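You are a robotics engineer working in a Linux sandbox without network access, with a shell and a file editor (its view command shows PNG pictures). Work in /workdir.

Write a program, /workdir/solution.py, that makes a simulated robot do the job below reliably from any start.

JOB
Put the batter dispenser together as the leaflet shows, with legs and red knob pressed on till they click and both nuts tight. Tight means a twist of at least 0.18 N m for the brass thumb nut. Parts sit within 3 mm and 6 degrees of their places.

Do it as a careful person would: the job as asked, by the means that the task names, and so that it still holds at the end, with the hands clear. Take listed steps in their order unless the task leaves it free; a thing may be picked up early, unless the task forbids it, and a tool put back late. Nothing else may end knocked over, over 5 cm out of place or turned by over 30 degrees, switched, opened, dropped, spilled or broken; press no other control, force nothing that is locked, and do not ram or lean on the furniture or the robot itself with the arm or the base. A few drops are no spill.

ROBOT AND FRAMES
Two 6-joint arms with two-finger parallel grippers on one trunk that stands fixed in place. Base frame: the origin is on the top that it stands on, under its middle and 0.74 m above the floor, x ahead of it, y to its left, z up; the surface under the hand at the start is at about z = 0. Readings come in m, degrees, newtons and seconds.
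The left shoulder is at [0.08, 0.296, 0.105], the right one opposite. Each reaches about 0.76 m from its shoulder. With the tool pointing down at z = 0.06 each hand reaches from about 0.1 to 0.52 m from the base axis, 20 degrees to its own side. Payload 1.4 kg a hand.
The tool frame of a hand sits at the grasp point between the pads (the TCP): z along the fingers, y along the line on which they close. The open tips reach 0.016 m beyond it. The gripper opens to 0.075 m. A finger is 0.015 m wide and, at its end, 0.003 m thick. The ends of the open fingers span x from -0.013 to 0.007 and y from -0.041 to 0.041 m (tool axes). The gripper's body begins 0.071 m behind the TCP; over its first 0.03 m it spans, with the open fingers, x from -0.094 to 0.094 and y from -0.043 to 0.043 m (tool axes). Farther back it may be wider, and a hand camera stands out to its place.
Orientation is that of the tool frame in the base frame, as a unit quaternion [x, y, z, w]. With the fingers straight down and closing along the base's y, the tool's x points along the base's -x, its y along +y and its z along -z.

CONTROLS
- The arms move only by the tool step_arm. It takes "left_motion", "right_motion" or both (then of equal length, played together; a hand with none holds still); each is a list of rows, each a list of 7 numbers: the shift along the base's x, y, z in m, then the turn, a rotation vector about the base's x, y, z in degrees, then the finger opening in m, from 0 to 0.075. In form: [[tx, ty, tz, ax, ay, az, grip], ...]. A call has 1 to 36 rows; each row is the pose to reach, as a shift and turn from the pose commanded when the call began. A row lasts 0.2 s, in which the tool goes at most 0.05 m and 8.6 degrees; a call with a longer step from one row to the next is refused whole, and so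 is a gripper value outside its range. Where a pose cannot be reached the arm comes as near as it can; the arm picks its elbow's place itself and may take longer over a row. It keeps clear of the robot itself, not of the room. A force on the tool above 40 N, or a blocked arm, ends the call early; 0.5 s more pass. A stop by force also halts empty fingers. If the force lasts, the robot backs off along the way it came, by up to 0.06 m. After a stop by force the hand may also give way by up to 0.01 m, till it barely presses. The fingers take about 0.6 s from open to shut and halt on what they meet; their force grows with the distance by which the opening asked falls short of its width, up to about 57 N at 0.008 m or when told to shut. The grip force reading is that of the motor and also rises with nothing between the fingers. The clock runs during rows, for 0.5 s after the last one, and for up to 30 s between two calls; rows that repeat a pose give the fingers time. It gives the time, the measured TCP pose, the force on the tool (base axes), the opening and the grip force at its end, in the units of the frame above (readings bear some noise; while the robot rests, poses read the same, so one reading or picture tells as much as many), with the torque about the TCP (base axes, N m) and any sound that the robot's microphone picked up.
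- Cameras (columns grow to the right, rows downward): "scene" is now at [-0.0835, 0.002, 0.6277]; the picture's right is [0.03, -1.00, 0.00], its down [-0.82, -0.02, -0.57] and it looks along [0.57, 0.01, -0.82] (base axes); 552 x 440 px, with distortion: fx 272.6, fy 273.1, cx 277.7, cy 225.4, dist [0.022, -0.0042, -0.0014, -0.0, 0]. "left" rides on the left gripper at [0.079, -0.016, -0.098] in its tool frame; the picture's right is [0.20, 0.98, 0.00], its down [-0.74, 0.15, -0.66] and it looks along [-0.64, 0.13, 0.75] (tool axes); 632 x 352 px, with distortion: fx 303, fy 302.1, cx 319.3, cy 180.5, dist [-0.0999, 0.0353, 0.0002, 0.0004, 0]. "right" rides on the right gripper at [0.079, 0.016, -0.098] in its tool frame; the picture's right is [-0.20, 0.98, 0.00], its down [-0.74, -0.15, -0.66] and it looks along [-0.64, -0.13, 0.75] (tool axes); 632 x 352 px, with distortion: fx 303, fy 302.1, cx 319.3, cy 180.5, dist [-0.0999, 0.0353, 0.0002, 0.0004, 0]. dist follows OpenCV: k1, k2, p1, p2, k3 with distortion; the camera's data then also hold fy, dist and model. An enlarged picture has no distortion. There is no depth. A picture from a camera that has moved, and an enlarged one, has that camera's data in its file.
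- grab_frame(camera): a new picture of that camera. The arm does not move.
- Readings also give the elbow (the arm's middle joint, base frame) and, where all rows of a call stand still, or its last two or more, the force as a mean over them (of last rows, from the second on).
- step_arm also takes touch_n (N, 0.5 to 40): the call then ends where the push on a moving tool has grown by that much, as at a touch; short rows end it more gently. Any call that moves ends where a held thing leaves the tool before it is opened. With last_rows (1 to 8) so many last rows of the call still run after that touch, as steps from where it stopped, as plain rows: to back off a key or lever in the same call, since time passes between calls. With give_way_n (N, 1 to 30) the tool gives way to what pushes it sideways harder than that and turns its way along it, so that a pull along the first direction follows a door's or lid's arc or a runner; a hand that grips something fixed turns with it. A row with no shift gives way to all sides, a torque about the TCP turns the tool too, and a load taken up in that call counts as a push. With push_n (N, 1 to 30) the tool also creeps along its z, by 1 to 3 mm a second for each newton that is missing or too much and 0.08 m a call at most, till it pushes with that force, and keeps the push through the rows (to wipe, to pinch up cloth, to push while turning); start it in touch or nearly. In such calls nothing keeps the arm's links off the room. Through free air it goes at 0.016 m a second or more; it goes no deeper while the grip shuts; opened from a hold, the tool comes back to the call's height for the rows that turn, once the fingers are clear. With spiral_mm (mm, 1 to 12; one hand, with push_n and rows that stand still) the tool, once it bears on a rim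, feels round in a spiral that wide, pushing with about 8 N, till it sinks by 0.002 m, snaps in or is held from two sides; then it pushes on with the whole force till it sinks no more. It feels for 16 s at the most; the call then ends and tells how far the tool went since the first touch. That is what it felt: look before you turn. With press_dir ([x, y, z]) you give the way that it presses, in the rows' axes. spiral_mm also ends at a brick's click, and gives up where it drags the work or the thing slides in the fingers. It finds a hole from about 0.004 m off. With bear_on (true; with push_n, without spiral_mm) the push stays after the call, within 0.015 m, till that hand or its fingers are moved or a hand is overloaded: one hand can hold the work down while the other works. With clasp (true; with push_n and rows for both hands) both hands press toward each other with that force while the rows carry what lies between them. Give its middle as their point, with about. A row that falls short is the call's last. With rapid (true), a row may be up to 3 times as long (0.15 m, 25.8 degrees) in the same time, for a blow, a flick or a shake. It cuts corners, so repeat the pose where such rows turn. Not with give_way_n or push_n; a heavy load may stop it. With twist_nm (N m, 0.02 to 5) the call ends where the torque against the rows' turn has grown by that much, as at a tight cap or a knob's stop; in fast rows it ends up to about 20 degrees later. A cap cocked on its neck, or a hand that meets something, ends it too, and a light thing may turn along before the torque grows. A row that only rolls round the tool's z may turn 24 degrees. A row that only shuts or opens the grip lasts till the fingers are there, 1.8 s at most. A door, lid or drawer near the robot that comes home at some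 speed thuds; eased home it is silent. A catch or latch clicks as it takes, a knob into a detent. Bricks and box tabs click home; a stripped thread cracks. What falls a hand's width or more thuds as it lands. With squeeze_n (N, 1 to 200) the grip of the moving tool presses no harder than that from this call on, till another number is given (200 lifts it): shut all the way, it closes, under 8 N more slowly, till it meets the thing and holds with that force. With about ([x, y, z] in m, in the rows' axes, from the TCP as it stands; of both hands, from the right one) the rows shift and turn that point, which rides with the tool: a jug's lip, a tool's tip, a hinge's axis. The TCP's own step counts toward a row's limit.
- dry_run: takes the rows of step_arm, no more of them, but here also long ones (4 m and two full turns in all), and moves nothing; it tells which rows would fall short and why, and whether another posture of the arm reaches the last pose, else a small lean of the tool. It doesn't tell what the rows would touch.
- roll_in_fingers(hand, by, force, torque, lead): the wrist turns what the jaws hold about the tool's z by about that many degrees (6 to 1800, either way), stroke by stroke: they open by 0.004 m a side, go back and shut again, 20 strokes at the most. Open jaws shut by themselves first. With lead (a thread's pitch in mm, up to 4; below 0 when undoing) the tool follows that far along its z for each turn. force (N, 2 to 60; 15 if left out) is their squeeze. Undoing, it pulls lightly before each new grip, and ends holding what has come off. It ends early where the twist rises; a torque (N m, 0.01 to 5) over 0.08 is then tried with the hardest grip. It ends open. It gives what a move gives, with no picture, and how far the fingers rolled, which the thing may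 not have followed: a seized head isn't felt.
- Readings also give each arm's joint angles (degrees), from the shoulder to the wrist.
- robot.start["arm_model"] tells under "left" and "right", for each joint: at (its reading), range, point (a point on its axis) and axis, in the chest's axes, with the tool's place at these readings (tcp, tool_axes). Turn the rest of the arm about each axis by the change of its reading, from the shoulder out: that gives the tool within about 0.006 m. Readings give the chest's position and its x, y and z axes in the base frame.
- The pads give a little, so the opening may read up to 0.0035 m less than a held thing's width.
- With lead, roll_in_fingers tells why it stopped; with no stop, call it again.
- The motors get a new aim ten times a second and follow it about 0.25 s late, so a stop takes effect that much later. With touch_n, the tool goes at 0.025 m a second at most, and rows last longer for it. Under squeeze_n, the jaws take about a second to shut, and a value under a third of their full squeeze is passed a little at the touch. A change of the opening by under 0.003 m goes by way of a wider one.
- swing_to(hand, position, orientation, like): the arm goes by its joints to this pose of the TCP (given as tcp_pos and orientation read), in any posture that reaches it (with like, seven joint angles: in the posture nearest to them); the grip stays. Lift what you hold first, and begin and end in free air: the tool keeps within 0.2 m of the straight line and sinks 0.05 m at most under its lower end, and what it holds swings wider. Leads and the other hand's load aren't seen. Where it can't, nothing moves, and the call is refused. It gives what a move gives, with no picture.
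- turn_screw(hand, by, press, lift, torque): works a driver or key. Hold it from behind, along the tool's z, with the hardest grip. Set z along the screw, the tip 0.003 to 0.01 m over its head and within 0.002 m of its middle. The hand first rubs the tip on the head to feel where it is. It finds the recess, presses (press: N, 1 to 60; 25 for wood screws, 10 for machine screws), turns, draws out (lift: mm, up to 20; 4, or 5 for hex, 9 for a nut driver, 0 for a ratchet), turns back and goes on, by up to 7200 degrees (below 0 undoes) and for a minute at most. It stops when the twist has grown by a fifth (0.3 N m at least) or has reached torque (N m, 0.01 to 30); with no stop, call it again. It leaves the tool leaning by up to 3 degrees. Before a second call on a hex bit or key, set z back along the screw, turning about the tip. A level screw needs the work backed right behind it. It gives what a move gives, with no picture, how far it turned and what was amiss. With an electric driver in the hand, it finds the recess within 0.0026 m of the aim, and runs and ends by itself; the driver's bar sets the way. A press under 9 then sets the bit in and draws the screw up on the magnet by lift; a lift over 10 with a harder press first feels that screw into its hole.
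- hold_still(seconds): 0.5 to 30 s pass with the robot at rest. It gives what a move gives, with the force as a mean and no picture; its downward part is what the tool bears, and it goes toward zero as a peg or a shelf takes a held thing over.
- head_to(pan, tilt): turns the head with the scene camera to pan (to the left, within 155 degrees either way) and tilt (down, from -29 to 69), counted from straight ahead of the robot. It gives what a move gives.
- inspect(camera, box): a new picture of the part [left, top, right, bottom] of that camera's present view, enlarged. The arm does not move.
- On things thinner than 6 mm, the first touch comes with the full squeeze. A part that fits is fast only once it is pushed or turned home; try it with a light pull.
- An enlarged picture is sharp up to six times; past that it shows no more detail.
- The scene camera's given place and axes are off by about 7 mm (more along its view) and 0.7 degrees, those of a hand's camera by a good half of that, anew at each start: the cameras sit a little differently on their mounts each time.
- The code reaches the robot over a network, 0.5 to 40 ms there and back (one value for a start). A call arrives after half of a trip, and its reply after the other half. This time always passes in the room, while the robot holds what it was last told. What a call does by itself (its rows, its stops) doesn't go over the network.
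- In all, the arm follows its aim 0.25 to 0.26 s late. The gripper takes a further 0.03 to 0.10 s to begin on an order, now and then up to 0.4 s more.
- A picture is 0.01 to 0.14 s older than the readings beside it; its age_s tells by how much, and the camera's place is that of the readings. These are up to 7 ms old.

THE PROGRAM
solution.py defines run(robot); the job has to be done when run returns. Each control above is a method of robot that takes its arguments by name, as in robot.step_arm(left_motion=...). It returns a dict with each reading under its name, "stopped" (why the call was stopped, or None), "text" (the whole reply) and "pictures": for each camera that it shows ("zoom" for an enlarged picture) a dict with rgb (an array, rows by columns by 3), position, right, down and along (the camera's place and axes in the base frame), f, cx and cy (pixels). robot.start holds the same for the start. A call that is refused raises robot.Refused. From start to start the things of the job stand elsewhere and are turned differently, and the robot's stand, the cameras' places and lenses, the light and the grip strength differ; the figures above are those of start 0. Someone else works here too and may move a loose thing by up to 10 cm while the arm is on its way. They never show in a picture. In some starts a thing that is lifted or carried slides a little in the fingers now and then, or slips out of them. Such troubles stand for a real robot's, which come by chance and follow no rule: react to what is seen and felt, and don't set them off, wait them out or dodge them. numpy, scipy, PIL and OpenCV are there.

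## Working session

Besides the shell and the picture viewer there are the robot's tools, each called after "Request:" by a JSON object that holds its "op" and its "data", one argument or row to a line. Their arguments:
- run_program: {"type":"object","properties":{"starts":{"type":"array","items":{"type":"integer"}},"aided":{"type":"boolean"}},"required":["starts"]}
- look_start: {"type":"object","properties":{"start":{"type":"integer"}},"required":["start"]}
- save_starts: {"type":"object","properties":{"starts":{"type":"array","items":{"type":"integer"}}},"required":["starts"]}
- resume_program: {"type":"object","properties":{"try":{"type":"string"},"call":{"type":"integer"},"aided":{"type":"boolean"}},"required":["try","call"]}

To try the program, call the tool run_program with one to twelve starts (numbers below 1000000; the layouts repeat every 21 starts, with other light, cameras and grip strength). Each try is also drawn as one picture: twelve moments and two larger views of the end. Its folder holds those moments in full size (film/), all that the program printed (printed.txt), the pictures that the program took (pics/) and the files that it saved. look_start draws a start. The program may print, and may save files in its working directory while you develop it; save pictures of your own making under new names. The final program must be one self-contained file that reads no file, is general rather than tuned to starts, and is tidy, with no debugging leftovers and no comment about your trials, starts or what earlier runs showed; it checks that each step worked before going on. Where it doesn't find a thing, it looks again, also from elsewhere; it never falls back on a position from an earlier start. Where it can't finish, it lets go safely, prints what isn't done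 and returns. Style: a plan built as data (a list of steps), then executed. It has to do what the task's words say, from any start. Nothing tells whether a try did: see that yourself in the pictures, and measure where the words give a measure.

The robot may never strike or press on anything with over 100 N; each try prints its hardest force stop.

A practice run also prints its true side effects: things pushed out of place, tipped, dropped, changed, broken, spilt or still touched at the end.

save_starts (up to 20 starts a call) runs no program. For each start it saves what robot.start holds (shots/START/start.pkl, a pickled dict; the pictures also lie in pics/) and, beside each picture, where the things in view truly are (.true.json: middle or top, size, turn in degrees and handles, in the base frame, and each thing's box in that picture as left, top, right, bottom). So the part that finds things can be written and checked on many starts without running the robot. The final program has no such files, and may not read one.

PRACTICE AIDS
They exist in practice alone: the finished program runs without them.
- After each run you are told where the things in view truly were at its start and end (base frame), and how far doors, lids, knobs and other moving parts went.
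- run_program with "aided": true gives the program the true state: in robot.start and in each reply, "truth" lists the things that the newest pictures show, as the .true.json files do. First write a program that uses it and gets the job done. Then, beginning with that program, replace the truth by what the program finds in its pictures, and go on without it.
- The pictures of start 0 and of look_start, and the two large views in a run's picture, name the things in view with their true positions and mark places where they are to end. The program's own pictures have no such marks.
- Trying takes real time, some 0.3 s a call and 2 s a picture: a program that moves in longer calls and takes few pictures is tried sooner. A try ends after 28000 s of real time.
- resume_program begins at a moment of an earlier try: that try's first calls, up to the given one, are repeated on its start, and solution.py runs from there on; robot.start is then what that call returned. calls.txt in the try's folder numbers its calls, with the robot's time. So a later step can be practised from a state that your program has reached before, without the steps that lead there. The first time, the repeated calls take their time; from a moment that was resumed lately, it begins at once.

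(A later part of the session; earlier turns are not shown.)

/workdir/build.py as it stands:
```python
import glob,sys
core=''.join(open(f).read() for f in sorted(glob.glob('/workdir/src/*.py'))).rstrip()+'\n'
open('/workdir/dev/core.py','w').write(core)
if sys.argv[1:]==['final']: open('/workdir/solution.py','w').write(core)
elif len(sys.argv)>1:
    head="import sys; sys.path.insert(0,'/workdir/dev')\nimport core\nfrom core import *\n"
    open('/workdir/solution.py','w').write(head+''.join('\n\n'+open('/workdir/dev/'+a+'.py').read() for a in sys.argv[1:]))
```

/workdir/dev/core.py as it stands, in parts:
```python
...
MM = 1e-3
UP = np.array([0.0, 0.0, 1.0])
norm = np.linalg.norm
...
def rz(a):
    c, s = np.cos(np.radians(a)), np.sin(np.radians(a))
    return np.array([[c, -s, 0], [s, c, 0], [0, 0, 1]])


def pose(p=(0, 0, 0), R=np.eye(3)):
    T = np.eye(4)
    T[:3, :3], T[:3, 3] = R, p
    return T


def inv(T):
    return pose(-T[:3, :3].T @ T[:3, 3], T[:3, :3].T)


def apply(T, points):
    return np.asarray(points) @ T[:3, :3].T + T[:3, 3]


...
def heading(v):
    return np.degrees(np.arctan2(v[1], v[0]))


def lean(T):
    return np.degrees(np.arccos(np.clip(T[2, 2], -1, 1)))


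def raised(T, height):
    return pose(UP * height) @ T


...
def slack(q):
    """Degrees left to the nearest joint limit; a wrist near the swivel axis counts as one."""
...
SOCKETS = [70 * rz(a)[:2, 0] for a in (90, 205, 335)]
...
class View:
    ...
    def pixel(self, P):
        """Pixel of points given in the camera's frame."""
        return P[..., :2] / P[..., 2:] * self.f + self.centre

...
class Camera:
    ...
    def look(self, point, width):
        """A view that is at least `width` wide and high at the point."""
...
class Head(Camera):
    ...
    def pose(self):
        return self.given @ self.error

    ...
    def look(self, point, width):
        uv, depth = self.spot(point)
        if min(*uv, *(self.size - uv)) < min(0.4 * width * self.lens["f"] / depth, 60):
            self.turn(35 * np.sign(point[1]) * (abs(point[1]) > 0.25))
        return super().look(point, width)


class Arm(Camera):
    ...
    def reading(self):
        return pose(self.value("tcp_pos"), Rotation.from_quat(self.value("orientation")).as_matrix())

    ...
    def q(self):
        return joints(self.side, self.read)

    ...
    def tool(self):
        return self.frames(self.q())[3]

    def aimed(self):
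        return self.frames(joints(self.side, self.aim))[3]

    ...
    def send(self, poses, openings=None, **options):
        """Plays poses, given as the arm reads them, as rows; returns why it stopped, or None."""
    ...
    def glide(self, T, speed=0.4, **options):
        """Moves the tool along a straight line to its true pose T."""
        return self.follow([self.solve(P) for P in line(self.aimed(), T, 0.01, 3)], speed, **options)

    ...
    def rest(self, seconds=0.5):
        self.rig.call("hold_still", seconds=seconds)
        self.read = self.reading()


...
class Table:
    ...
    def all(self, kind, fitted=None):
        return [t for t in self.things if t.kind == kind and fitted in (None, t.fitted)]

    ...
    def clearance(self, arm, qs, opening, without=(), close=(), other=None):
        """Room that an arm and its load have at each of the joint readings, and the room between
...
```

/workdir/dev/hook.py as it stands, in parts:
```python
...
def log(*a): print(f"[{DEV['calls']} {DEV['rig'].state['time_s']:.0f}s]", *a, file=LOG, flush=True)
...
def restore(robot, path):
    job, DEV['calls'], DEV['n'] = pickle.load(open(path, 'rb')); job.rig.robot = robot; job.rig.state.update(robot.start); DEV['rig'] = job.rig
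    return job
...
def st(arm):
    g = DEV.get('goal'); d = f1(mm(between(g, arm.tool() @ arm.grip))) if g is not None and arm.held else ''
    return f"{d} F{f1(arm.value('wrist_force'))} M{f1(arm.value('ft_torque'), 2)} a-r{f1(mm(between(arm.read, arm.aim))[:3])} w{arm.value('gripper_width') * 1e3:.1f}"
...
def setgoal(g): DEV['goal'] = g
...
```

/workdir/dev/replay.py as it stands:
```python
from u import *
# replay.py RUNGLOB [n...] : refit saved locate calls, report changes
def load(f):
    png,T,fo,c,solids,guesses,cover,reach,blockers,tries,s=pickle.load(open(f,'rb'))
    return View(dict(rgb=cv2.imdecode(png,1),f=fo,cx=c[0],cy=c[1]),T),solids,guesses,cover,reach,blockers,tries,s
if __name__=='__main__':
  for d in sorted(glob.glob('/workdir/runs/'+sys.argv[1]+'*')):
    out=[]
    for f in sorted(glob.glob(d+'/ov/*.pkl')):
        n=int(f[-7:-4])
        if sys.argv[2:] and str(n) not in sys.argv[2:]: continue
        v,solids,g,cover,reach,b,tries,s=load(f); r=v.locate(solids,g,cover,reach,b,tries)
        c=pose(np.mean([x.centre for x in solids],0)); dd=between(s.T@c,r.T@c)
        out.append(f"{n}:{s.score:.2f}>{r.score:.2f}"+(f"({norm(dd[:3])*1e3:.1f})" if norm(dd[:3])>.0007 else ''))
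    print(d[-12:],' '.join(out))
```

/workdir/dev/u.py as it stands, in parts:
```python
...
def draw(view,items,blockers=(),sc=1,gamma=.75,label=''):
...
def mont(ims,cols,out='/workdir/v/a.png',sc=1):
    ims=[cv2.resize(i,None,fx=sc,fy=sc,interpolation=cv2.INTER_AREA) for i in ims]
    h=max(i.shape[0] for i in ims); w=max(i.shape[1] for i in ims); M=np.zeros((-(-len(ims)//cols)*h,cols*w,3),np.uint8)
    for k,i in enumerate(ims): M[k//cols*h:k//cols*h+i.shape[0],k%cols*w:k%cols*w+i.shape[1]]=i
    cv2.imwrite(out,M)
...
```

Request:
{"op": "run_program", "data": {
  "starts": [16,5,8],
  "aided": true
}}

```text
start 16: the program ran to its end; ended at 157 s after 114 calls; force stops 0; side effects: doser leg1 is still touched; picture: runs/017_start16/film.png
truly, at the start (base frame, m): dispenser base middle [0.272, 0.068, 0.012], turned 4.0 degrees; drip cup middle [0.344, 0.543, 0.018], turned -35.0 degrees; carrier ring middle [0.246, 0.305, 0.014], turned -60.0 degrees; batter funnel middle [0.421, -0.244, 0.07], turned -90.0 degrees; valve plunger middle [0.433, 0.221, 0.078], turned -88.0 degrees; guide bar middle [0.361, -0.078, 0.005], turned 167.0 degrees; dispenser leg middle [0.428, 0.365, 0.075], turned -88.0 degrees; dispenser leg middle [0.43, 0.317, 0.075], turned -88.0 degrees; dispenser leg middle [0.431, 0.269, 0.075], turned -88.0 degrees; brass thumb nut middle [0.26, -0.158, 0.007], turned -146.0 degrees; brass thumb nut middle [0.281, -0.413, 0.007], turned 140.0 degrees; red plunger knob middle [0.501, -0.012, 0.013], turned 92.0 degrees; drying block middle [0.431, 0.293, 0.011], turned -88.0 degrees; funnel rest middle [0.421, -0.199, 0.038], turned -80.0 degrees; dispenser leaflet middle [0.579, 0.35, 0.133], turned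 -90.0 degrees
truly, at the end (base frame, m): dispenser base middle [0.272, 0.068, 0.012], turned 4.0 degrees; drip cup middle [0.273, 0.058, 0.028], turned -122.0 degrees; carrier ring middle [0.246, 0.305, 0.014], turned -60.0 degrees; batter funnel middle [0.421, -0.244, 0.07], turned -90.0 degrees; valve plunger middle [0.433, 0.221, 0.078], turned -88.0 degrees; guide bar middle [0.361, -0.078, 0.005], turned 167.0 degrees; dispenser leg middle [0.342, 0.033, 0.089], turned -56.0 degrees; dispenser leg middle [0.43, 0.317, 0.075], turned -88.0 degrees; dispenser leg middle [0.431, 0.269, 0.075], turned -88.0 degrees; brass thumb nut middle [0.26, -0.158, 0.007], turned -146.0 degrees; brass thumb nut middle [0.281, -0.413, 0.007], turned 140.0 degrees; funnel rest middle [0.421, -0.199, 0.038], turned -80.0 degrees; drying block middle [0.43, 0.293, 0.011], turned -88.0 degrees; dispenser leaflet middle [0.579, 0.35, 0.133], turned -90.0 degrees
1 the leg doesn't go home

start 5: the program ran to its end; ended at 161 s after 120 calls; force stops 0; side effects: none; picture: runs/017_start5/film.png
truly, at the start (base frame, m): dispenser base middle [0.176, 0.089, 0.012], turned 176.0 degrees; drip cup middle [0.301, 0.467, 0.018], turned -141.0 degrees; carrier ring middle [0.228, 0.306, 0.014], turned -48.0 degrees; batter funnel middle [0.545, -0.136, 0.07], turned -98.0 degrees; valve plunger middle [0.442, 0.287, 0.078], turned -96.0 degrees; guide bar middle [0.407, 0.125, 0.005], turned 68.0 degrees; dispenser leg middle [0.457, 0.43, 0.075], turned -96.0 degrees; dispenser leg middle [0.452, 0.382, 0.075], turned -96.0 degrees; dispenser leg middle [0.447, 0.335, 0.075], turned -96.0 degrees; brass thumb nut middle [0.43, -0.233, 0.007],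 turned -79.0 degrees; brass thumb nut middle [0.266, -0.085, 0.007], turned -109.0 degrees; red plunger knob middle [0.127, -0.147, 0.013], turned -137.0 degrees; funnel rest middle [0.552, -0.092, 0.038], turned -88.0 degrees; drying block middle [0.45, 0.359, 0.011], turned -96.0 degrees; dispenser leaflet middle [0.625, 0.415, 0.133], turned -90.0 degrees
truly, at the end (base frame, m): dispenser base middle [0.176, 0.089, 0.012], turned 176.0 degrees; drip cup middle [0.178, 0.098, 0.028], turned 135.0 degrees; carrier ring middle [0.228, 0.306, 0.014], turned -48.0 degrees; batter funnel middle [0.545, -0.136, 0.07], turned -98.0 degrees; valve plunger middle [0.442, 0.287, 0.078], turned -96.0 degrees; guide bar middle [0.407, 0.125, 0.005], turned 68.0 degrees; dispenser leg middle [0.172, 0.03, 0.077], turned -93.0 degrees; dispenser leg middle [0.452, 0.382, 0.075], turned -96.0 degrees; dispenser leg middle [0.447, 0.335, 0.075], turned -96.0 degrees; brass thumb nut middle [0.43, -0.233, 0.007], turned -79.0 degrees; brass thumb nut middle [0.266, -0.085, 0.007], turned -109.0 degrees; red plunger knob middle [0.127, -0.147, 0.013], turned -137.0 degrees; funnel rest middle [0.552, -0.092, 0.038], turned -88.0 degrees; drying block middle [0.449, 0.359, 0.011], turned -96.0 degrees
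2 no clear way for the left arm

start 8: the program ran to its end; ended at 173 s after 121 calls; force stops 0; side effects: doser leg1 is still touched; picture: runs/017_start8/film.png
truly, at the start (base frame, m): dispenser base middle [0.331, 0.138, 0.012], turned -100.0 degrees; drip cup middle [0.377, 0.538, 0.018], turned 27.0 degrees; carrier ring middle [0.161, 0.465, 0.014], turned 64.0 degrees; batter funnel middle [0.43, -0.143, 0.07], turned -89.0 degrees; valve plunger middle [0.401, 0.295, 0.078], turned -88.0 degrees; guide bar middle [0.121, -0.086, 0.005], turned 60.0 degrees; dispenser leg middle [0.395, 0.439, 0.075], turned -88.0 degrees; dispenser leg middle [0.397, 0.391, 0.075], turned -88.0 degrees; dispenser leg middle [0.399, 0.343, 0.075], turned -88.0 degrees; brass thumb nut middle [0.322, -0.196, 0.007], turned 115.0 degrees; brass thumb nut middle [0.252, -0.077, 0.007], turned 50.0 degrees; red plunger knob middle [0.107, 0.143, 0.013], turned -6.0 degrees; funnel rest middle [0.429, -0.099, 0.038], turned -79.0 degrees; drying block middle [0.398, 0.367, 0.011], turned -88.0 degrees; dispenser leaflet middle [0.552, 0.44, 0.133], turned -92.0 degrees
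truly, at the end (base frame, m): dispenser base middle [0.421, 0.104, 0.012], turned -97.0 degrees; drip cup middle [0.321, 0.138, 0.024], turned -55.0 degrees; carrier ring middle [0.161, 0.465, 0.014], turned 64.0 degrees; batter funnel middle [0.43, -0.143, 0.07], turned -89.0 degrees; valve plunger middle [0.401, 0.295, 0.078], turned -88.0 degrees; guide bar middle [0.121, -0.086, 0.005], turned 60.0 degrees; dispenser leg middle [0.407, 0.12, 0.075], turned -130.0 degrees; dispenser leg middle [0.397, 0.391, 0.075], turned -88.0 degrees; dispenser leg middle [0.399, 0.343, 0.075], turned -88.0 degrees; brass thumb nut middle [0.322, -0.196, 0.007], turned 115.0 degrees; brass thumb nut middle [0.252, -0.077, 0.007], turned 50.0 degrees; red plunger knob middle [0.107, 0.143, 0.013], turned -6.0 degrees; funnel rest middle [0.429, -0.099, 0.038], turned -79.0 degrees; drying block middle [0.398, 0.367, 0.011], turned -88.0 degrees; dispenser leaflet middle [0.552, 0.44, 0.133], turned -92.0 degrees
1 the leg doesn't go home
```

```bash
cd /workdir && for s in 8; do sed -n '/checkpoint ready/,$p' runs/017_start$s/log.txt | sed 's/  */ /g' | cut -c1-150 | head -40; done; echo; sed -n '/checkpoint s0/,$p' runs/017_start16/log.txt | sed 's/  */ /g' | cut -c1-150
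```

```text
[59 78s] checkpoint ready 59
[59 78s] HOLD cup 1.22 left 12 [50, 70]
[61 83s] see 034 left 1solids 0.88 359 (-2.8 -1.1 1.2 0.7 0.2 0.0)
[64 85s] see 035 left 1solids 0.86 355 (-0.5 -0.0 0.1 0.0 -0.0 -0.0)
[68 89s] see 036 left 1solids 0.81 343 (-0.4 -0.1 -0.0 -0.1 -0.1 -0.0)
[70 93s] picked F(-0.3 -0.1 -1.7) M(0.00 -0.05 0.01) a-r(2.5 -0.6 8.8) w52.3 off (0.8 0.0 -0.1 -0.0 0.0 0.0)
[72 104s] see 037 left 5solids 0.03 282 (-1.0 -0.2 -0.8 -0.0 0.2 0.0)
[72 104s] see 038 left cup 0.73 202 (-0.4 0.1 -0.1 -0.2 0.2 -0.0)
[73 104s] see 040 scene 5solids 0.05 479 (0.2 -0.2 0.2 -0.0 -0.0 0.0)
[73 104s] see 041 scene cup 0.73 141 (1.0 -0.7 -1.7 0.5 -0.1 -0.1)
[73 104s] measured (0.6 0.9 23.2 0.1 -0.0 0.1) slid (0.4 -0.2 0.0 0.2 0.1 -0.0) local (0.4 -0.2 -0.8 0.3 -0.0 -0.0)
[74 107s] mv 3 (-1.9 1.6 17.0 0.3 0.5 0.2) F(-0.4 -0.9 0.7) M(0.03 0.07 0.01) a-r(1.5 -1.7 -0.4) w52.3
[75 107s] see 042 left 5solids 0.03 287 (0.6 -0.6 -0.4 -0.1 0.0 0.1)
[75 107s] see 043 left cup 0.69 200 (-0.6 0.2 0.2 -0.3 0.0 -0.0)
[76 107s] see 045 scene 5solids 0.05 477 (-1.6 -2.4 -1.3 -0.1 0.1 -0.0)
[76 107s] see 046 scene cup 0.78 142 (0.7 -0.9 -1.1 0.5 -0.1 -0.1)
[76 107s] measured (-1.8 1.8 16.6 0.5 0.3 0.1) slid (0.5 -0.2 -0.3 0.2 -0.1 -0.0) local (0.6 -0.6 -1.5 0.6 -0.0 -0.1)
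[77 110s] mv 3 (-0.2 -0.3 12.2 0.3 0.0 0.0) F(-2.1 1.4 0.2) M(0.08 0.08 0.01) a-r(1.8 -1.5 0.5) w52.3
[78 111s] mv 3 (0.0 -0.3 9.8 0.1 0.1 -0.2) F(-0.1 0.0 -0.4) M(0.04 0.05 0.00) a-r(1.7 -1.2 0.7) w52.3
[79 111s] see 047 left 5solids 0.03 291 (-0.4 -0.9 -0.8 -0.1 0.2 0.0)
[79 111s] see 048 left cup 0.69 192 (-0.4 0.1 -0.0 -0.2 0.2 -0.0)
[80 111s] see 050 scene 5solids 0.08 441 (4.2 1.1 2.8 0.1 -0.3 -0.0)
[80 111s] see 051 scene cup 0.75 139 (0.4 -0.6 -0.4 0.1 -0.2 -0.0)
[80 111s] measured (0.4 -0.2 9.7 0.2 0.1 -0.2) slid (0.4 -0.2 -0.1 0.2 0.0 -0.0) local (0.8 -0.7 -1.7 0.7 -0.1 -0.1)
[81 113s] mv 3 (-1.0 0.4 6.4 0.3 0.1 -0.4) F(0.5 -1.1 -0.3) M(0.03 0.04 -0.01) a-r(2.7 -1.9 0.9) w52.3
[82 114s] mv 3 (-1.1 0.6 5.2 0.1 0.2 0.1) F(0.3 -0.1 -1.0) M(0.03 0.02 -0.05) a-r(3.7 -2.4 2.1) w52.3
[83 116s] mv 3 (-1.0 0.4 5.2 0.1 0.2 0.1) F(-1.4 0.5 -0.9) M(0.01 0.07 -0.04) a-r(4.5 -2.7 2.1) w52.3
[84 117s] mv 3 (0.7 -0.6 5.1 -0.4 0.1 0.1) F(-0.9 -1.2 0.2) M(0.04 0.03 0.00) a-r(3.8 -2.3 2.2) w52.3
[85 118s] mv 5 (2.4 -1.9 -1.0 -0.6 -0.3 0.1) F(0.3 -0.1 2.5) M(0.07 -0.03 0.03) a-r(2.3 -1.2 -0.7) w52.3
[86 119s] mv 3 (2.0 -2.3 -1.0 -0.5 -0.4 0.0) F(-0.7 -0.1 0.8) M(-0.06 -0.04 -0.03) a-r(0.4 0.4 -1.0) w52.3
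[89 122s] see 052 left 5solids 0.05 371 (0.4 -0.1 -0.3 -0.0 -0.0 0.1)
[89 122s] see 053 left cup 0.36 172 (-3.0 -1.2 -1.6 1.1 -1.8 -0.0)
[90 122s] see 054 scene 5solids 0.08 546 (-1.6 -1.8 -1.3 -0.1 0.1 -0.1)
[90 122s] see 055 scene cup 0.37 131 (-3.5 -1.9 -2.0 0.7 -2.0 0.0)
[90 122s] placed True (-0.6 -0.3 -0.4 0.9 -1.7 0.0)
[90 122s] checkpoint s0 90
[90 122s] HOLD leg 1.02 left 45 [60, 30]
[92 134s] see 056 left 5solids 0.49 606 (-0.8 0.9 -1.6 0.4 -0.0 0.2)
[95 137s] see 057 left 5solids 0.50 652 (-0.2 -0.9 0.0 0.1 -0.0 -0.3)
[99 141s] see 058 left 5solids 0.51 757 (-0.2 -0.1 0.2 -0.1 0.0 0.0)

[85 114s] checkpoint s0 85
[85 114s] HOLD leg 1.02 left 45 [60, 0]
[87 124s] see 053 left 5solids 0.53 609 (-2.9 4.0 -2.6 0.2 -0.2 0.1)
[90 126s] see 054 left 5solids 0.57 659 (-0.6 -2.1 0.0 0.0 -0.1 -0.3)
[94 130s] see 055 left 5solids 0.61 747 (0.6 0.3 0.2 0.0 -0.0 -0.0)
[97 135s] picked F(-0.8 -0.7 -2.1) M(0.01 -0.04 -0.01) a-r(0.0 -1.5 4.1) w10.6 off (-0.6 0.0 -0.3 -0.0 -0.2 0.0)
[99 141s] see 056 left 6solids 0.91 157 (0.1 1.2 0.6 0.1 0.7 0.1)
[99 141s] see 057 left leg 0.51 72 (-0.4 0.0 -0.4 0.1 1.0 0.0)
[100 141s] see 059 scene 6solids 0.74 530 (-0.2 -0.1 0.4 -0.1 0.0 -0.0)
[100 141s] see 060 scene leg 0.62 16 (-0.4 0.2 0.1 0.1 0.5 0.0)
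[100 141s] measured (-0.1 2.0 34.4 0.5 0.2 -0.8) slid (1.1 0.2 -0.6 -0.1 1.1 0.1) local (-1.3 -1.0 -0.6 -0.1 -0.7 -0.1)
[101 143s] mv 3 (-0.4 1.4 30.2 0.5 0.2 0.3) F(0.1 1.4 -1.0) M(-0.01 0.00 -0.06) a-r(0.2 -1.0 0.7) w10.6
[102 144s] mv 3 (1.0 0.6 25.5 0.2 -0.0 0.5) F(-3.2 3.2 -1.0) M(0.06 0.03 0.05) a-r(-0.8 -1.3 -0.8) w10.6
[103 144s] see 061 left 6solids 0.84 265 (0.9 0.8 -0.2 0.0 0.1 0.1)
[103 144s] see 062 left leg 0.49 72 (-0.6 0.0 -0.3 0.2 0.9 -0.0)
[104 144s] see 064 scene 6solids 0.73 534 (-0.2 -0.1 0.4 -0.1 0.0 -0.0)
[104 144s] see 065 scene leg 0.48 19 (0.4 0.2 -0.3 0.2 -0.4 0.0)
[104 144s] measured (0.5 0.3 26.1 0.3 -0.6 0.3) slid (1.0 0.3 -0.3 -0.2 0.7 0.2) local (-2.3 -1.7 -0.4 -0.1 -0.8 -0.2)
[105 147s] mv 3 (-1.3 -1.5 18.9 -0.2 -0.1 0.0) F(0.3 -0.8 1.0) M(0.02 -0.01 0.00) a-r(0.4 -0.5 -0.2) w10.6
[106 148s] mv 3 (-0.1 -1.6 18.2 -0.3 -0.2 0.1) F(-0.2 -1.1 0.5) M(0.03 0.01 0.03) a-r(0.6 0.8 -1.3) w10.6
[107 148s] see 066 left 6solids 0.80 327 (-0.1 0.1 0.2 0.0 0.0 0.1)
[107 148s] see 067 left leg 0.45 72 (-0.5 0.0 -0.3 0.0 1.2 -0.0)
[108 148s] see 069 scene 6solids 0.73 535 (-0.3 -0.1 0.5 -0.1 0.0 0.0)
[108 148s] see 070 scene leg 0.52 14 (-0.5 0.1 0.1 0.0 0.4 -0.0)
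[108 148s] measured (-0.7 -1.3 19.0 -0.6 0.4 0.0) slid (1.3 0.2 -1.1 -0.1 1.4 0.1) local (-2.2 -1.8 -0.6 -0.1 -0.8 -0.3)
[109 151s] mv 3 (-0.7 -0.3 13.6 0.1 0.5 -0.5) F(0.2 -0.7 0.7) M(0.06 0.01 -0.02) a-r(0.8 0.5 -1.7) w10.6
[110 152s] mv 3 (0.6 -0.7 13.7 -0.3 -0.1 0.0) F(-0.8 0.1 -1.0) M(0.00 0.01 -0.04) a-r(0.3 1.0 -1.6) w10.6
[111 153s] mv 3 (0.9 -0.0 13.2 -0.3 0.1 0.0) F(-0.4 0.3 0.7) M(0.04 0.07 0.01) a-r(-0.6 0.8 -1.0) w10.6
[112 154s] mv 3 (0.4 0.1 13.3 0.1 -0.3 -0.1) F(0.1 1.3 1.3) M(0.01 0.04 0.02) a-r(-0.8 0.8 -1.1) w10.6
[113 156s] mv 7 (4.7 0.1 11.0 0.3 -2.0 0.2) F(-1.6 -1.1 7.3) M(0.04 0.15 -0.05) a-r(-3.7 1.4 -15.8) w10.6
[114 157s] mv 4 (5.4 -0.1 10.7 0.5 -2.7 0.1) F(-2.0 -1.5 8.9) M(0.07 0.19 0.03) a-r(-4.0 2.0 -21.3) w10.6
[114 157s] SETBACK the leg doesn't go home
[114 157s] checkpoint fail 114
```

View /workdir/runs/017_start8/film.png

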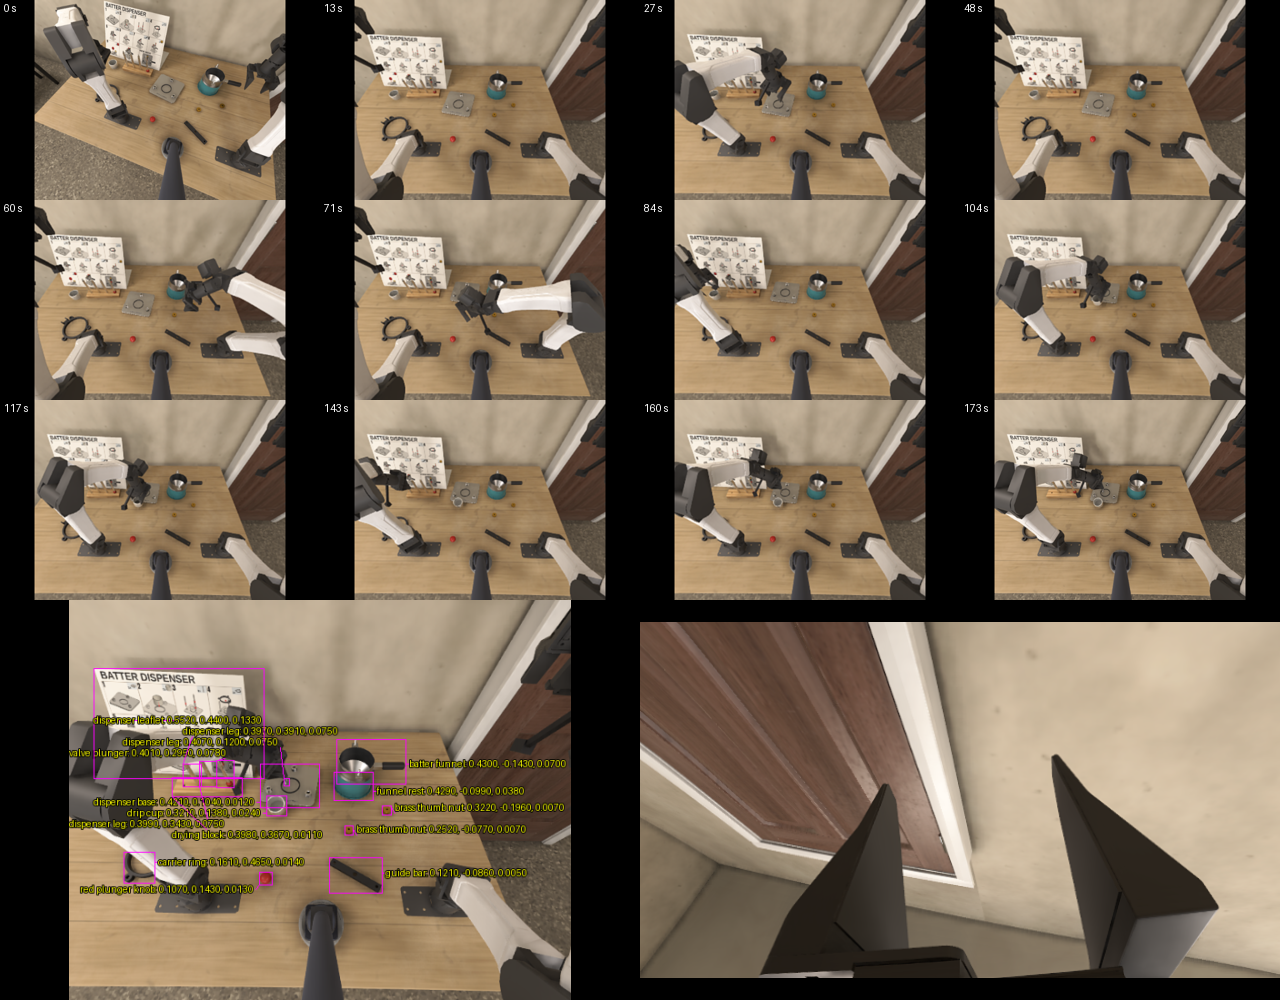

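```bash
cd /workdir
cd dev; cat > t2.py <<'E'
from replay import *
ims=[]
for n,c,w in ((66,None,0),(67,None,0),(69,None,0),(70,None,0)):
    v,solids,g,cover,reach,b,tries,s=load(f'/workdir/runs/017_start16/ov/{n:03d}.pkl')
    job,*_=pickle.load(open('/workdir/runs/017_start16/fail.pkl','rb')); B=job.table.all('base')[0].T
    p=apply(B,np.r_[SOCKETS[2],30]*MM); uv=v.pixel(apply(inv(v.T),p)); h=v.f*.022/norm(p-v.T[:3,3]); sc=220/h
    im=draw(v,[(solids,s.T)],b,sc=sc); u0,v0=(uv*sc-220).astype(int).clip(0); ims.append(im[v0:v0+440,u0:u0+440])
ims+=[cv2.imread(f) for f in sorted(glob.glob('/workdir/runs/017_start16/film/*'))[-1:]]
mont(ims[:4],4)
E
python3 t2.py; ls ../runs/017_start16/film
```

```text
00_0s.png
01_13s.png
02_24s.png
03_37s.png
04_52s.png
05_66s.png
06_78s.png
07_99s.png
08_111s.png
09_131s.png
10_149s.png
11_157s.png
```

View /workdir/v/a.png

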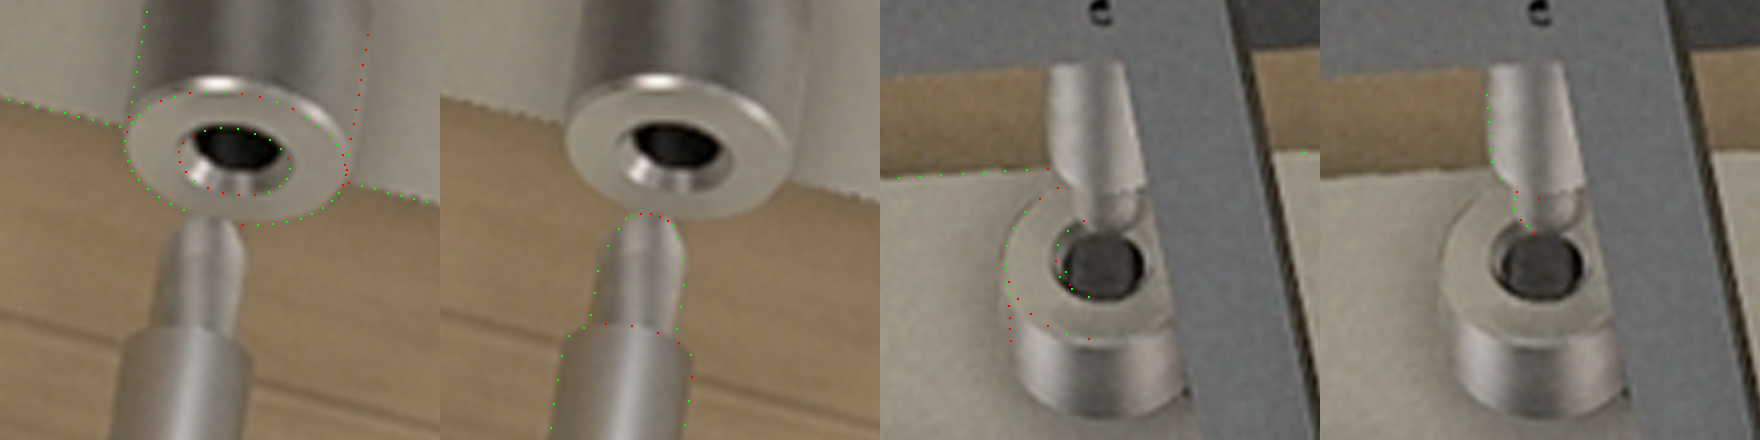

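```bash
cd /workdir && sed -n 108,116p runs/017_start16/calls.txt | cut -c1-260; cat > dev/e3.py <<'E'
def run(robot):
    job = restore(robot, '/workdir/runs/017_start16/fail.pkl'); table = job.table; arm = job.rig.arms[0]
    arm.read = arm.reading(); arm.aim = pose(np.array([-.8, .8, -1.1]) * MM) @ arm.read
    B = table.all('base')[0].T; P = apply(B, np.r_[SOCKETS[2], 12] * MM); goal = pose(P, rz(heading((arm.tool() @ arm.grip)[:3, 0]))); setgoal(goal)
    log(st(arm)); ims = []
    for i in range(6):
        for cam in (arm, job.rig.head):
            v = cam.look(P + .014 * UP, .03); uv = v.pixel(apply(inv(v.T), P + .014 * UP)).astype(int); h = int(v.f * .018 / norm(P - v.T[:3, 3]))
            ims.append(cv2.resize(v.rgb[max(uv[1] - h, 0):uv[1] + h, uv[0] - h:uv[0] + h, ::-1], (280, 280)))
        arm.glide(raised(arm.aimed(), -.002), .1)
    cv2.imwrite('/workdir/v/a.png', np.vstack([np.hstack(ims[::2]), np.hstack(ims[1::2])]))
E
python3 build.py hook e3
```

```text
108 148.9 s inspect
109 150.6 s step_arm
110 151.7 s step_arm
111 152.9 s step_arm
112 154.0 s step_arm
113 155.9 s step_arm
114 157.3 s step_arm
```

Request:
{"op": "resume_program", "data": {
  "try": "017_start16",
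  "call": 112,
  "aided": true
}}

```text
start 16: the program ran to its end; ended at 161 s after 18 calls; force stops 0; side effects: doser leg1 is still touched; picture: runs/018_start16/film.png
truly, at the start (base frame, m): dispenser base middle [0.272, 0.068, 0.012], turned 4.0 degrees; drip cup middle [0.344, 0.543, 0.018], turned -35.0 degrees; carrier ring middle [0.246, 0.305, 0.014], turned -60.0 degrees; batter funnel middle [0.421, -0.244, 0.07], turned -90.0 degrees; valve plunger middle [0.433, 0.221, 0.078], turned -88.0 degrees; guide bar middle [0.361, -0.078, 0.005], turned 167.0 degrees; dispenser leg middle [0.428, 0.365, 0.075], turned -88.0 degrees; dispenser leg middle [0.43, 0.317, 0.075], turned -88.0 degrees; dispenser leg middle [0.431, 0.269, 0.075], turned -88.0 degrees; brass thumb nut middle [0.26, -0.158, 0.007], turned -146.0 degrees; brass thumb nut middle [0.281, -0.413, 0.007], turned 140.0 degrees; red plunger knob middle [0.501, -0.012, 0.013], turned 92.0 degrees; drying block middle [0.431, 0.293, 0.011], turned -88.0 degrees; funnel rest middle [0.421, -0.199, 0.038], turned -80.0 degrees; dispenser leaflet middle [0.579, 0.35, 0.133], turned -90.0 degrees
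truly, at the end (base frame, m): dispenser base middle [0.272, 0.068, 0.012], turned 4.0 degrees; drip cup middle [0.273, 0.058, 0.028], turned -122.0 degrees; carrier ring middle [0.246, 0.305, 0.014], turned -60.0 degrees; batter funnel middle [0.421, -0.244, 0.07], turned -90.0 degrees; valve plunger middle [0.433, 0.221, 0.078], turned -88.0 degrees; guide bar middle [0.361, -0.078, 0.005], turned 167.0 degrees; dispenser leg middle [0.341, 0.034, 0.089], turned -56.0 degrees; dispenser leg middle [0.43, 0.317, 0.075], turned -88.0 degrees; dispenser leg middle [0.431, 0.269, 0.075], turned -88.0 degrees; brass thumb nut middle [0.26, -0.158, 0.007], turned -146.0 degrees; brass thumb nut middle [0.281, -0.413, 0.007], turned 140.0 degrees; funnel rest middle [0.421, -0.199, 0.038], turned -80.0 degrees; drying block middle [0.43, 0.293, 0.011], turned -88.0 degrees; dispenser leaflet middle [0.579, 0.35, 0.133], turned -90.0 degrees
```

```bash
cd /workdir && cat runs/018_start16/log.txt
```

```text
[114 154s] (0.7 0.4 13.6 0.1 -0.3 0.0) F(1.3 0.0 -0.2) M(0.01 0.02 -0.03) a-r(-0.8 0.8 -1.1) w10.6
[117 155s]   mv 3 (0.1 1.0 12.0 0.2 -0.2 -0.1) F(1.1 1.0 1.6) M(0.05 0.03 -0.05) a-r(-0.3 0.3 -1.5) w10.6
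[120 156s]   mv 3 (0.5 0.5 11.3 0.3 -0.3 0.1) F(1.7 -1.7 2.5) M(0.06 0.16 -0.03) a-r(-0.7 0.9 -2.9) w10.6
[123 158s]   mv 3 (1.1 -0.0 11.3 0.1 -0.4 0.2) F(0.5 -1.4 2.2) M(0.08 0.10 0.00) a-r(-1.2 1.4 -4.8) w10.6
[126 159s]   mv 3 (1.4 -0.6 11.5 0.1 -0.8 0.0) F(2.5 -3.0 4.0) M(0.05 0.11 -0.09) a-r(-1.3 1.9 -6.9) w10.6
[129 160s]   mv 3 (2.5 -0.0 11.1 0.2 -1.0 0.1) F(-0.7 -1.5 4.5) M(0.07 0.13 -0.06) a-r(-2.1 1.5 -8.4) w10.6
[132 161s]   mv 3 (3.0 0.1 11.0 0.2 -1.3 0.1) F(0.0 -1.1 5.2) M(0.08 0.16 -0.04) a-r(-2.5 1.4 -10.3) w10.6
```

View /workdir/v/a.png

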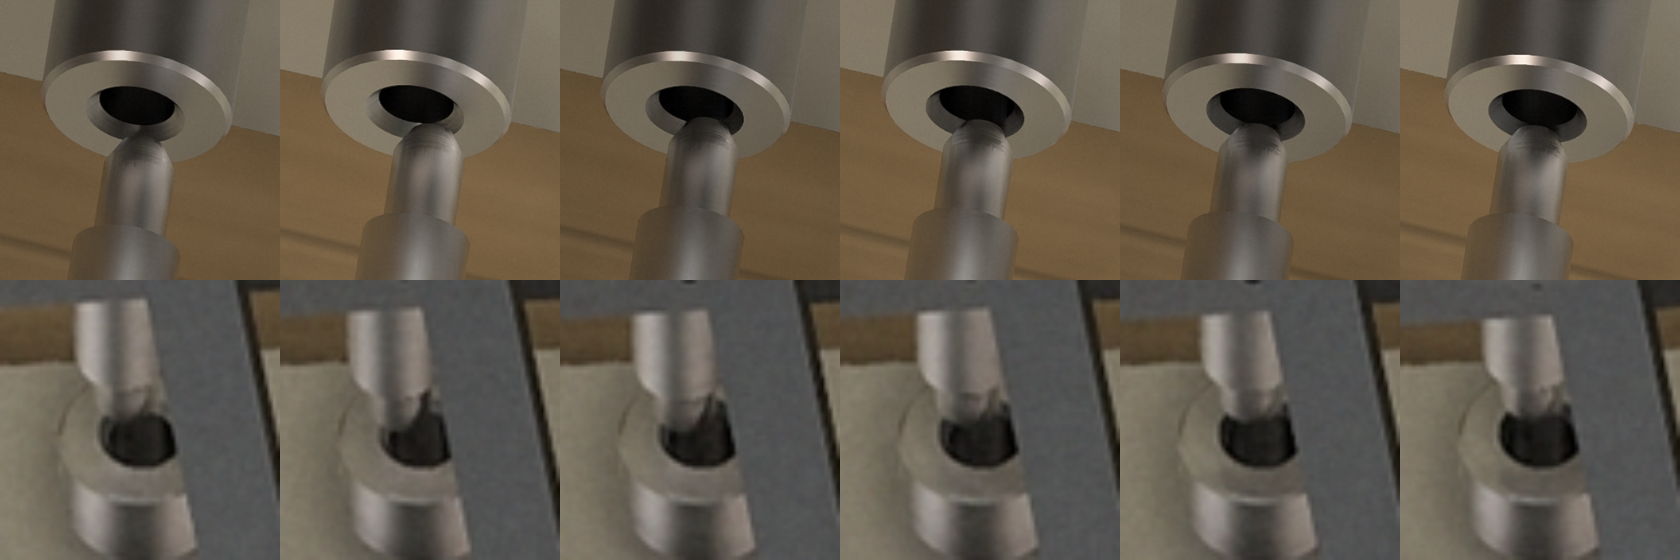

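```bash
cd /workdir && cat > dev/e3.py <<'E'
def run(robot):
    job = restore(robot, '/workdir/runs/017_start16/fail.pkl'); table = job.table; arm = job.rig.arms[0]
    arm.read = arm.reading(); arm.aim = pose(np.array([-.8, .8, -1.1]) * MM) @ arm.read
    B = table.all('base')[0].T; P = apply(B, np.r_[SOCKETS[2], 12] * MM); goal = pose(P, rz(heading((arm.tool() @ arm.grip)[:3, 0]))); setgoal(goal)
    log(st(arm)); arm.send([arm.aim] * 2, push_n=8, spiral_mm=6, press_dir=[0, 0, -1]); log(job.rig.state['text'])
    arm.rest(); log(st(arm)); arm.aim = arm.read; arm.send([arm.aim] * 2); arm.glide(raised(arm.aimed(), -.004)); arm.glide(raised(arm.aimed(), .006))
E
python3 build.py hook e3
```

```text
(no output)
```

Request:
{"op": "resume_program", "data": {
  "try": "017_start16",
  "call": 112,
  "aided": true
}}

```text
start 16: the program ran to its end; ended at 163 s after 5 calls; force stops 0; side effects: doser leg1 is still touched; picture: runs/019_start16/film.png
truly, at the start (base frame, m): dispenser base middle [0.272, 0.068, 0.012], turned 4.0 degrees; drip cup middle [0.344, 0.543, 0.018], turned -35.0 degrees; carrier ring middle [0.246, 0.305, 0.014], turned -60.0 degrees; batter funnel middle [0.421, -0.244, 0.07], turned -90.0 degrees; valve plunger middle [0.433, 0.221, 0.078], turned -88.0 degrees; guide bar middle [0.361, -0.078, 0.005], turned 167.0 degrees; dispenser leg middle [0.428, 0.365, 0.075], turned -88.0 degrees; dispenser leg middle [0.43, 0.317, 0.075], turned -88.0 degrees; dispenser leg middle [0.431, 0.269, 0.075], turned -88.0 degrees; brass thumb nut middle [0.26, -0.158, 0.007], turned -146.0 degrees; brass thumb nut middle [0.281, -0.413, 0.007], turned 140.0 degrees; red plunger knob middle [0.501, -0.012, 0.013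], turned 92.0 degrees; drying block middle [0.431, 0.293, 0.011], turned -88.0 degrees; funnel rest middle [0.421, -0.199, 0.038], turned -80.0 degrees; dispenser leaflet middle [0.579, 0.35, 0.133], turned -90.0 degrees
truly, at the end (base frame, m): dispenser base middle [0.272, 0.068, 0.012], turned 4.0 degrees; drip cup middle [0.273, 0.058, 0.028], turned -122.0 degrees; carrier ring middle [0.246, 0.305, 0.014], turned -60.0 degrees; batter funnel middle [0.421, -0.244, 0.07], turned -90.0 degrees; valve plunger middle [0.433, 0.221, 0.078], turned -88.0 degrees; guide bar middle [0.361, -0.078, 0.005], turned 167.0 degrees; dispenser leg middle [0.35, 0.033, 0.077], turned -55.0 degrees; dispenser leg middle [0.43, 0.317, 0.075], turned -88.0 degrees; dispenser leg middle [0.431, 0.269, 0.075], turned -88.0 degrees; brass thumb nut middle [0.26, -0.158, 0.007], turned -146.0 degrees; brass thumb nut middle [0.281, -0.413, 0.007], turned 140.0 degrees; red plunger knob middle [0.501, -0.012, 0.013], turned 92.0 degrees; funnel rest middle [0.421, -0.199, 0.038], turned -80.0 degrees; drying block middle [0.43, 0.293, 0.011], turned -88.0 degrees; dispenser leaflet middle [0.579, 0.35, 0.133], turned -90.0 degrees
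```

```bash
cd /workdir && cat runs/019_start16/log.txt | cut -c1-600; cd dev; cat > t3.py <<'E'
from u import *
job,*_=pickle.load(open('/workdir/runs/017_start5/fail.pkl','rb')); tb=job.table; arm=job.rig.arms[0]
print(arm.held and arm.held.kind, arm.q(), slack(arm.q()), tb.clearance(arm,[arm.q()],arm.opening))
for t in tb.things: print(t.kind,t.fitted,t.T[:3,3]*1e3, round(lean(t.T),1))
E
python3 t3.py; tail -12 ../runs/017_start5/log.txt
```

```text
[114 154s] (0.7 0.4 13.6 0.1 -0.3 0.0) F(1.3 0.0 -0.2) M(0.01 0.02 -0.03) a-r(-0.8 0.8 -1.1) w10.6
[115 159s]    reply step_arm stopped in row 2 (left hand): it sank and bears again, or is held from two sides; the commanded pose is now the measured one {'the left tool went since the first touch': [0.0078, -0.0016, -0.011], 'stopped in row 2 (left hand)': 'it sank and bears again, or is held from two sides; the commanded pose is now the measured one'}
[115 159s]   mv 2 (14.4 -3.4 0.7 -1.2 -3.2 0.8) F(0.2 0.7 -1.1) M(0.02 0.01 0.04) a-r(0.0 0.0 0.0) w10.6
[115 159s] time_s: 158.6
left_tcp_pos: [0.3569, 0.047, 0.066]
left_orientation: [-0.04, 0.918, 0.039, 0.393]
left_wrist_force: [0.2, 0.7, -1.1]
left_mean force: [-0.86, -1.27, 6.61]
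left_ft_torque: [0.02, 0.01, 0.04]
left_gripper_width: 0.0106
left_grasp_force: 58.2
left_joint angles: [52.3, 10.5, 0.0, 113.5, 28.5, 129.2, 47.3]
left_elbow: [0.1019, 0.2458, 0.3651]
right_tcp_pos: [0.3013, -0.3634, 0.4757]
right_orientation: [0.076, 0.605, -0.104, 0.786]
right_wrist_force: [-1.0, 0.2, -0.1]
right_mean force: [0.01, -0.18, -0.04]
right_ft_torque: [0.02, -0.01, -0.01]
right_gripper_width: 0.0746
right_grasp_force: 0.1
right_joint angles: [-14.7, -48.0, 0.0, 107.9, 15.1, 90.0, -0.3]
right_elbow: [-0.11, -0.2551, 0.282]
left joints allow a turn about the tool's z of: [170.0, -70.0]
the left tool went since the first touch: [0.0078, -0.0016, -0.011]
chest position: [-0.0, 0.0001, 0.1051]
chest axes: [[1.0, 0.0, 0.0], [0.0, 1.0, 0.0], [0.0, 0.0, 1.0]]
head pan, tilt: [-0.1, 55.9]
stopped in row 2 (left hand): it sank and bears again, or is held from two sides; the commanded pose is now the measured one
[116 160s] (14.3 -3.4 0.6 -1.2 -3.2 0.8) F(0.5 1.0 -0.1) M(0.00 -0.02 -0.01) a-r(0.1 0.0 0.1) w10.6
[117 160s]   mv 2 (14.3 -3.4 0.6 -1.2 -3.2 0.8) F(-0.2 0.8 0.0) M(0.01 -0.03 0.01) a-r(0.0 0.0 0.0) w10.6
[118 162s]   mv 3 (14.0 -3.0 -0.5 -1.2 -3.2 0.8) F(-0.2 0.0 2.0) M(0.05 0.10 -0.03) a-r(0.2 -0.4 -2.9) w10.6
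[119 163s]   mv 3 (14.2 -2.1 -0.1 -1.0 -3.2 0.9) F(-0.9 2.0 -0.7) M(-0.01 -0.04 0.04) a-r(0.1 -1.0 2.6) w10.6
None [-89.23 -16.91 128.09  45.74 -41.81 -55.14] 42.2635188062635 (array([0.02]), array([0.06]))
base True [162.09 104.61   0.  ] 0.0
block False [427.41 372.57  -0.7 ] 0.9
plunger False [418.97 301.02   2.28] 0.9
leg True [157.06  34.8   12.  ] 0.0
leg False [430.1  396.27   9.64] 0.9
leg False [424.51 348.61   8.96] 0.9
leaflet False [609.31 422.47   0.  ] 0.0
rest False [537.49 -85.63   0.  ] 0.0
funnel False [537.49 -85.63   0.  ] 0.0
ring False [204.61 305.4    0.  ] 0.0
cup True [162.53 103.89  10.77] 0.4
bar False [392.18 130.58   0.  ] 0.0
nut False [251.24 -79.63   0.  ] 0.0
nut False [ 415.23 -226.25    0.  ] 0.0
knob False [ 112.52 -142.      0.  ] 0.0
[112 149s] measured (-0.6 -0.1 16.4 -0.0 0.0 0.1)  slid (0.0 0.0 0.0 0.0 0.0 0.0) local (-3.4 -2.2 -1.6 -0.5 0.0 -0.7)
[113 151s]   mv 3 (-0.9 -0.3 15.1 -0.0 0.0 0.1) F(-1.4 -0.2 2.4) M(0.07 0.04 -0.03) a-r(2.1 -1.1 -2.9) w10.4
[114 152s]   mv 3 (0.7 -1.3 15.1 -0.2 -0.2 0.1) F(-1.8 -0.9 1.5) M(0.08 0.01 0.03) a-r(1.6 0.0 -2.9) w10.4
[115 154s]   mv 3 (0.7 -1.2 15.1 -0.2 -0.2 0.1) F(-1.6 -1.6 2.7) M(0.12 0.04 -0.02) a-r(1.1 1.0 -2.9) w10.4
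[116 155s]   mv 3 (0.3 -1.4 15.1 -0.3 -0.1 -0.0) F(-0.5 -0.8 0.4) M(0.01 0.03 -0.02) a-r(0.9 2.1 -2.9) w10.4
[117 157s]    reply step_arm None {'heard': 'snap'}
[117 157s]   mv 7 (3.5 -2.1 2.7 -0.6 -0.8 0.1) F(-1.2 -0.6 5.5) M(0.21 0.07 0.00) a-r(-1.5 2.5 -9.6) w10.4
[118 158s]   mv 3 (3.1 -2.3 3.1 -0.6 -0.8 0.2) F(0.7 1.5 -1.7) M(-0.01 -0.06 -0.01) a-r(0.4 0.2 -1.4) w10.4
[120 161s] checkpoint s1 120
[120 161s] HOLD leg 1.01 left 45 [60, 100]
[120 161s] SETBACK no clear way for the left arm
[120 161s] checkpoint fail 120
```

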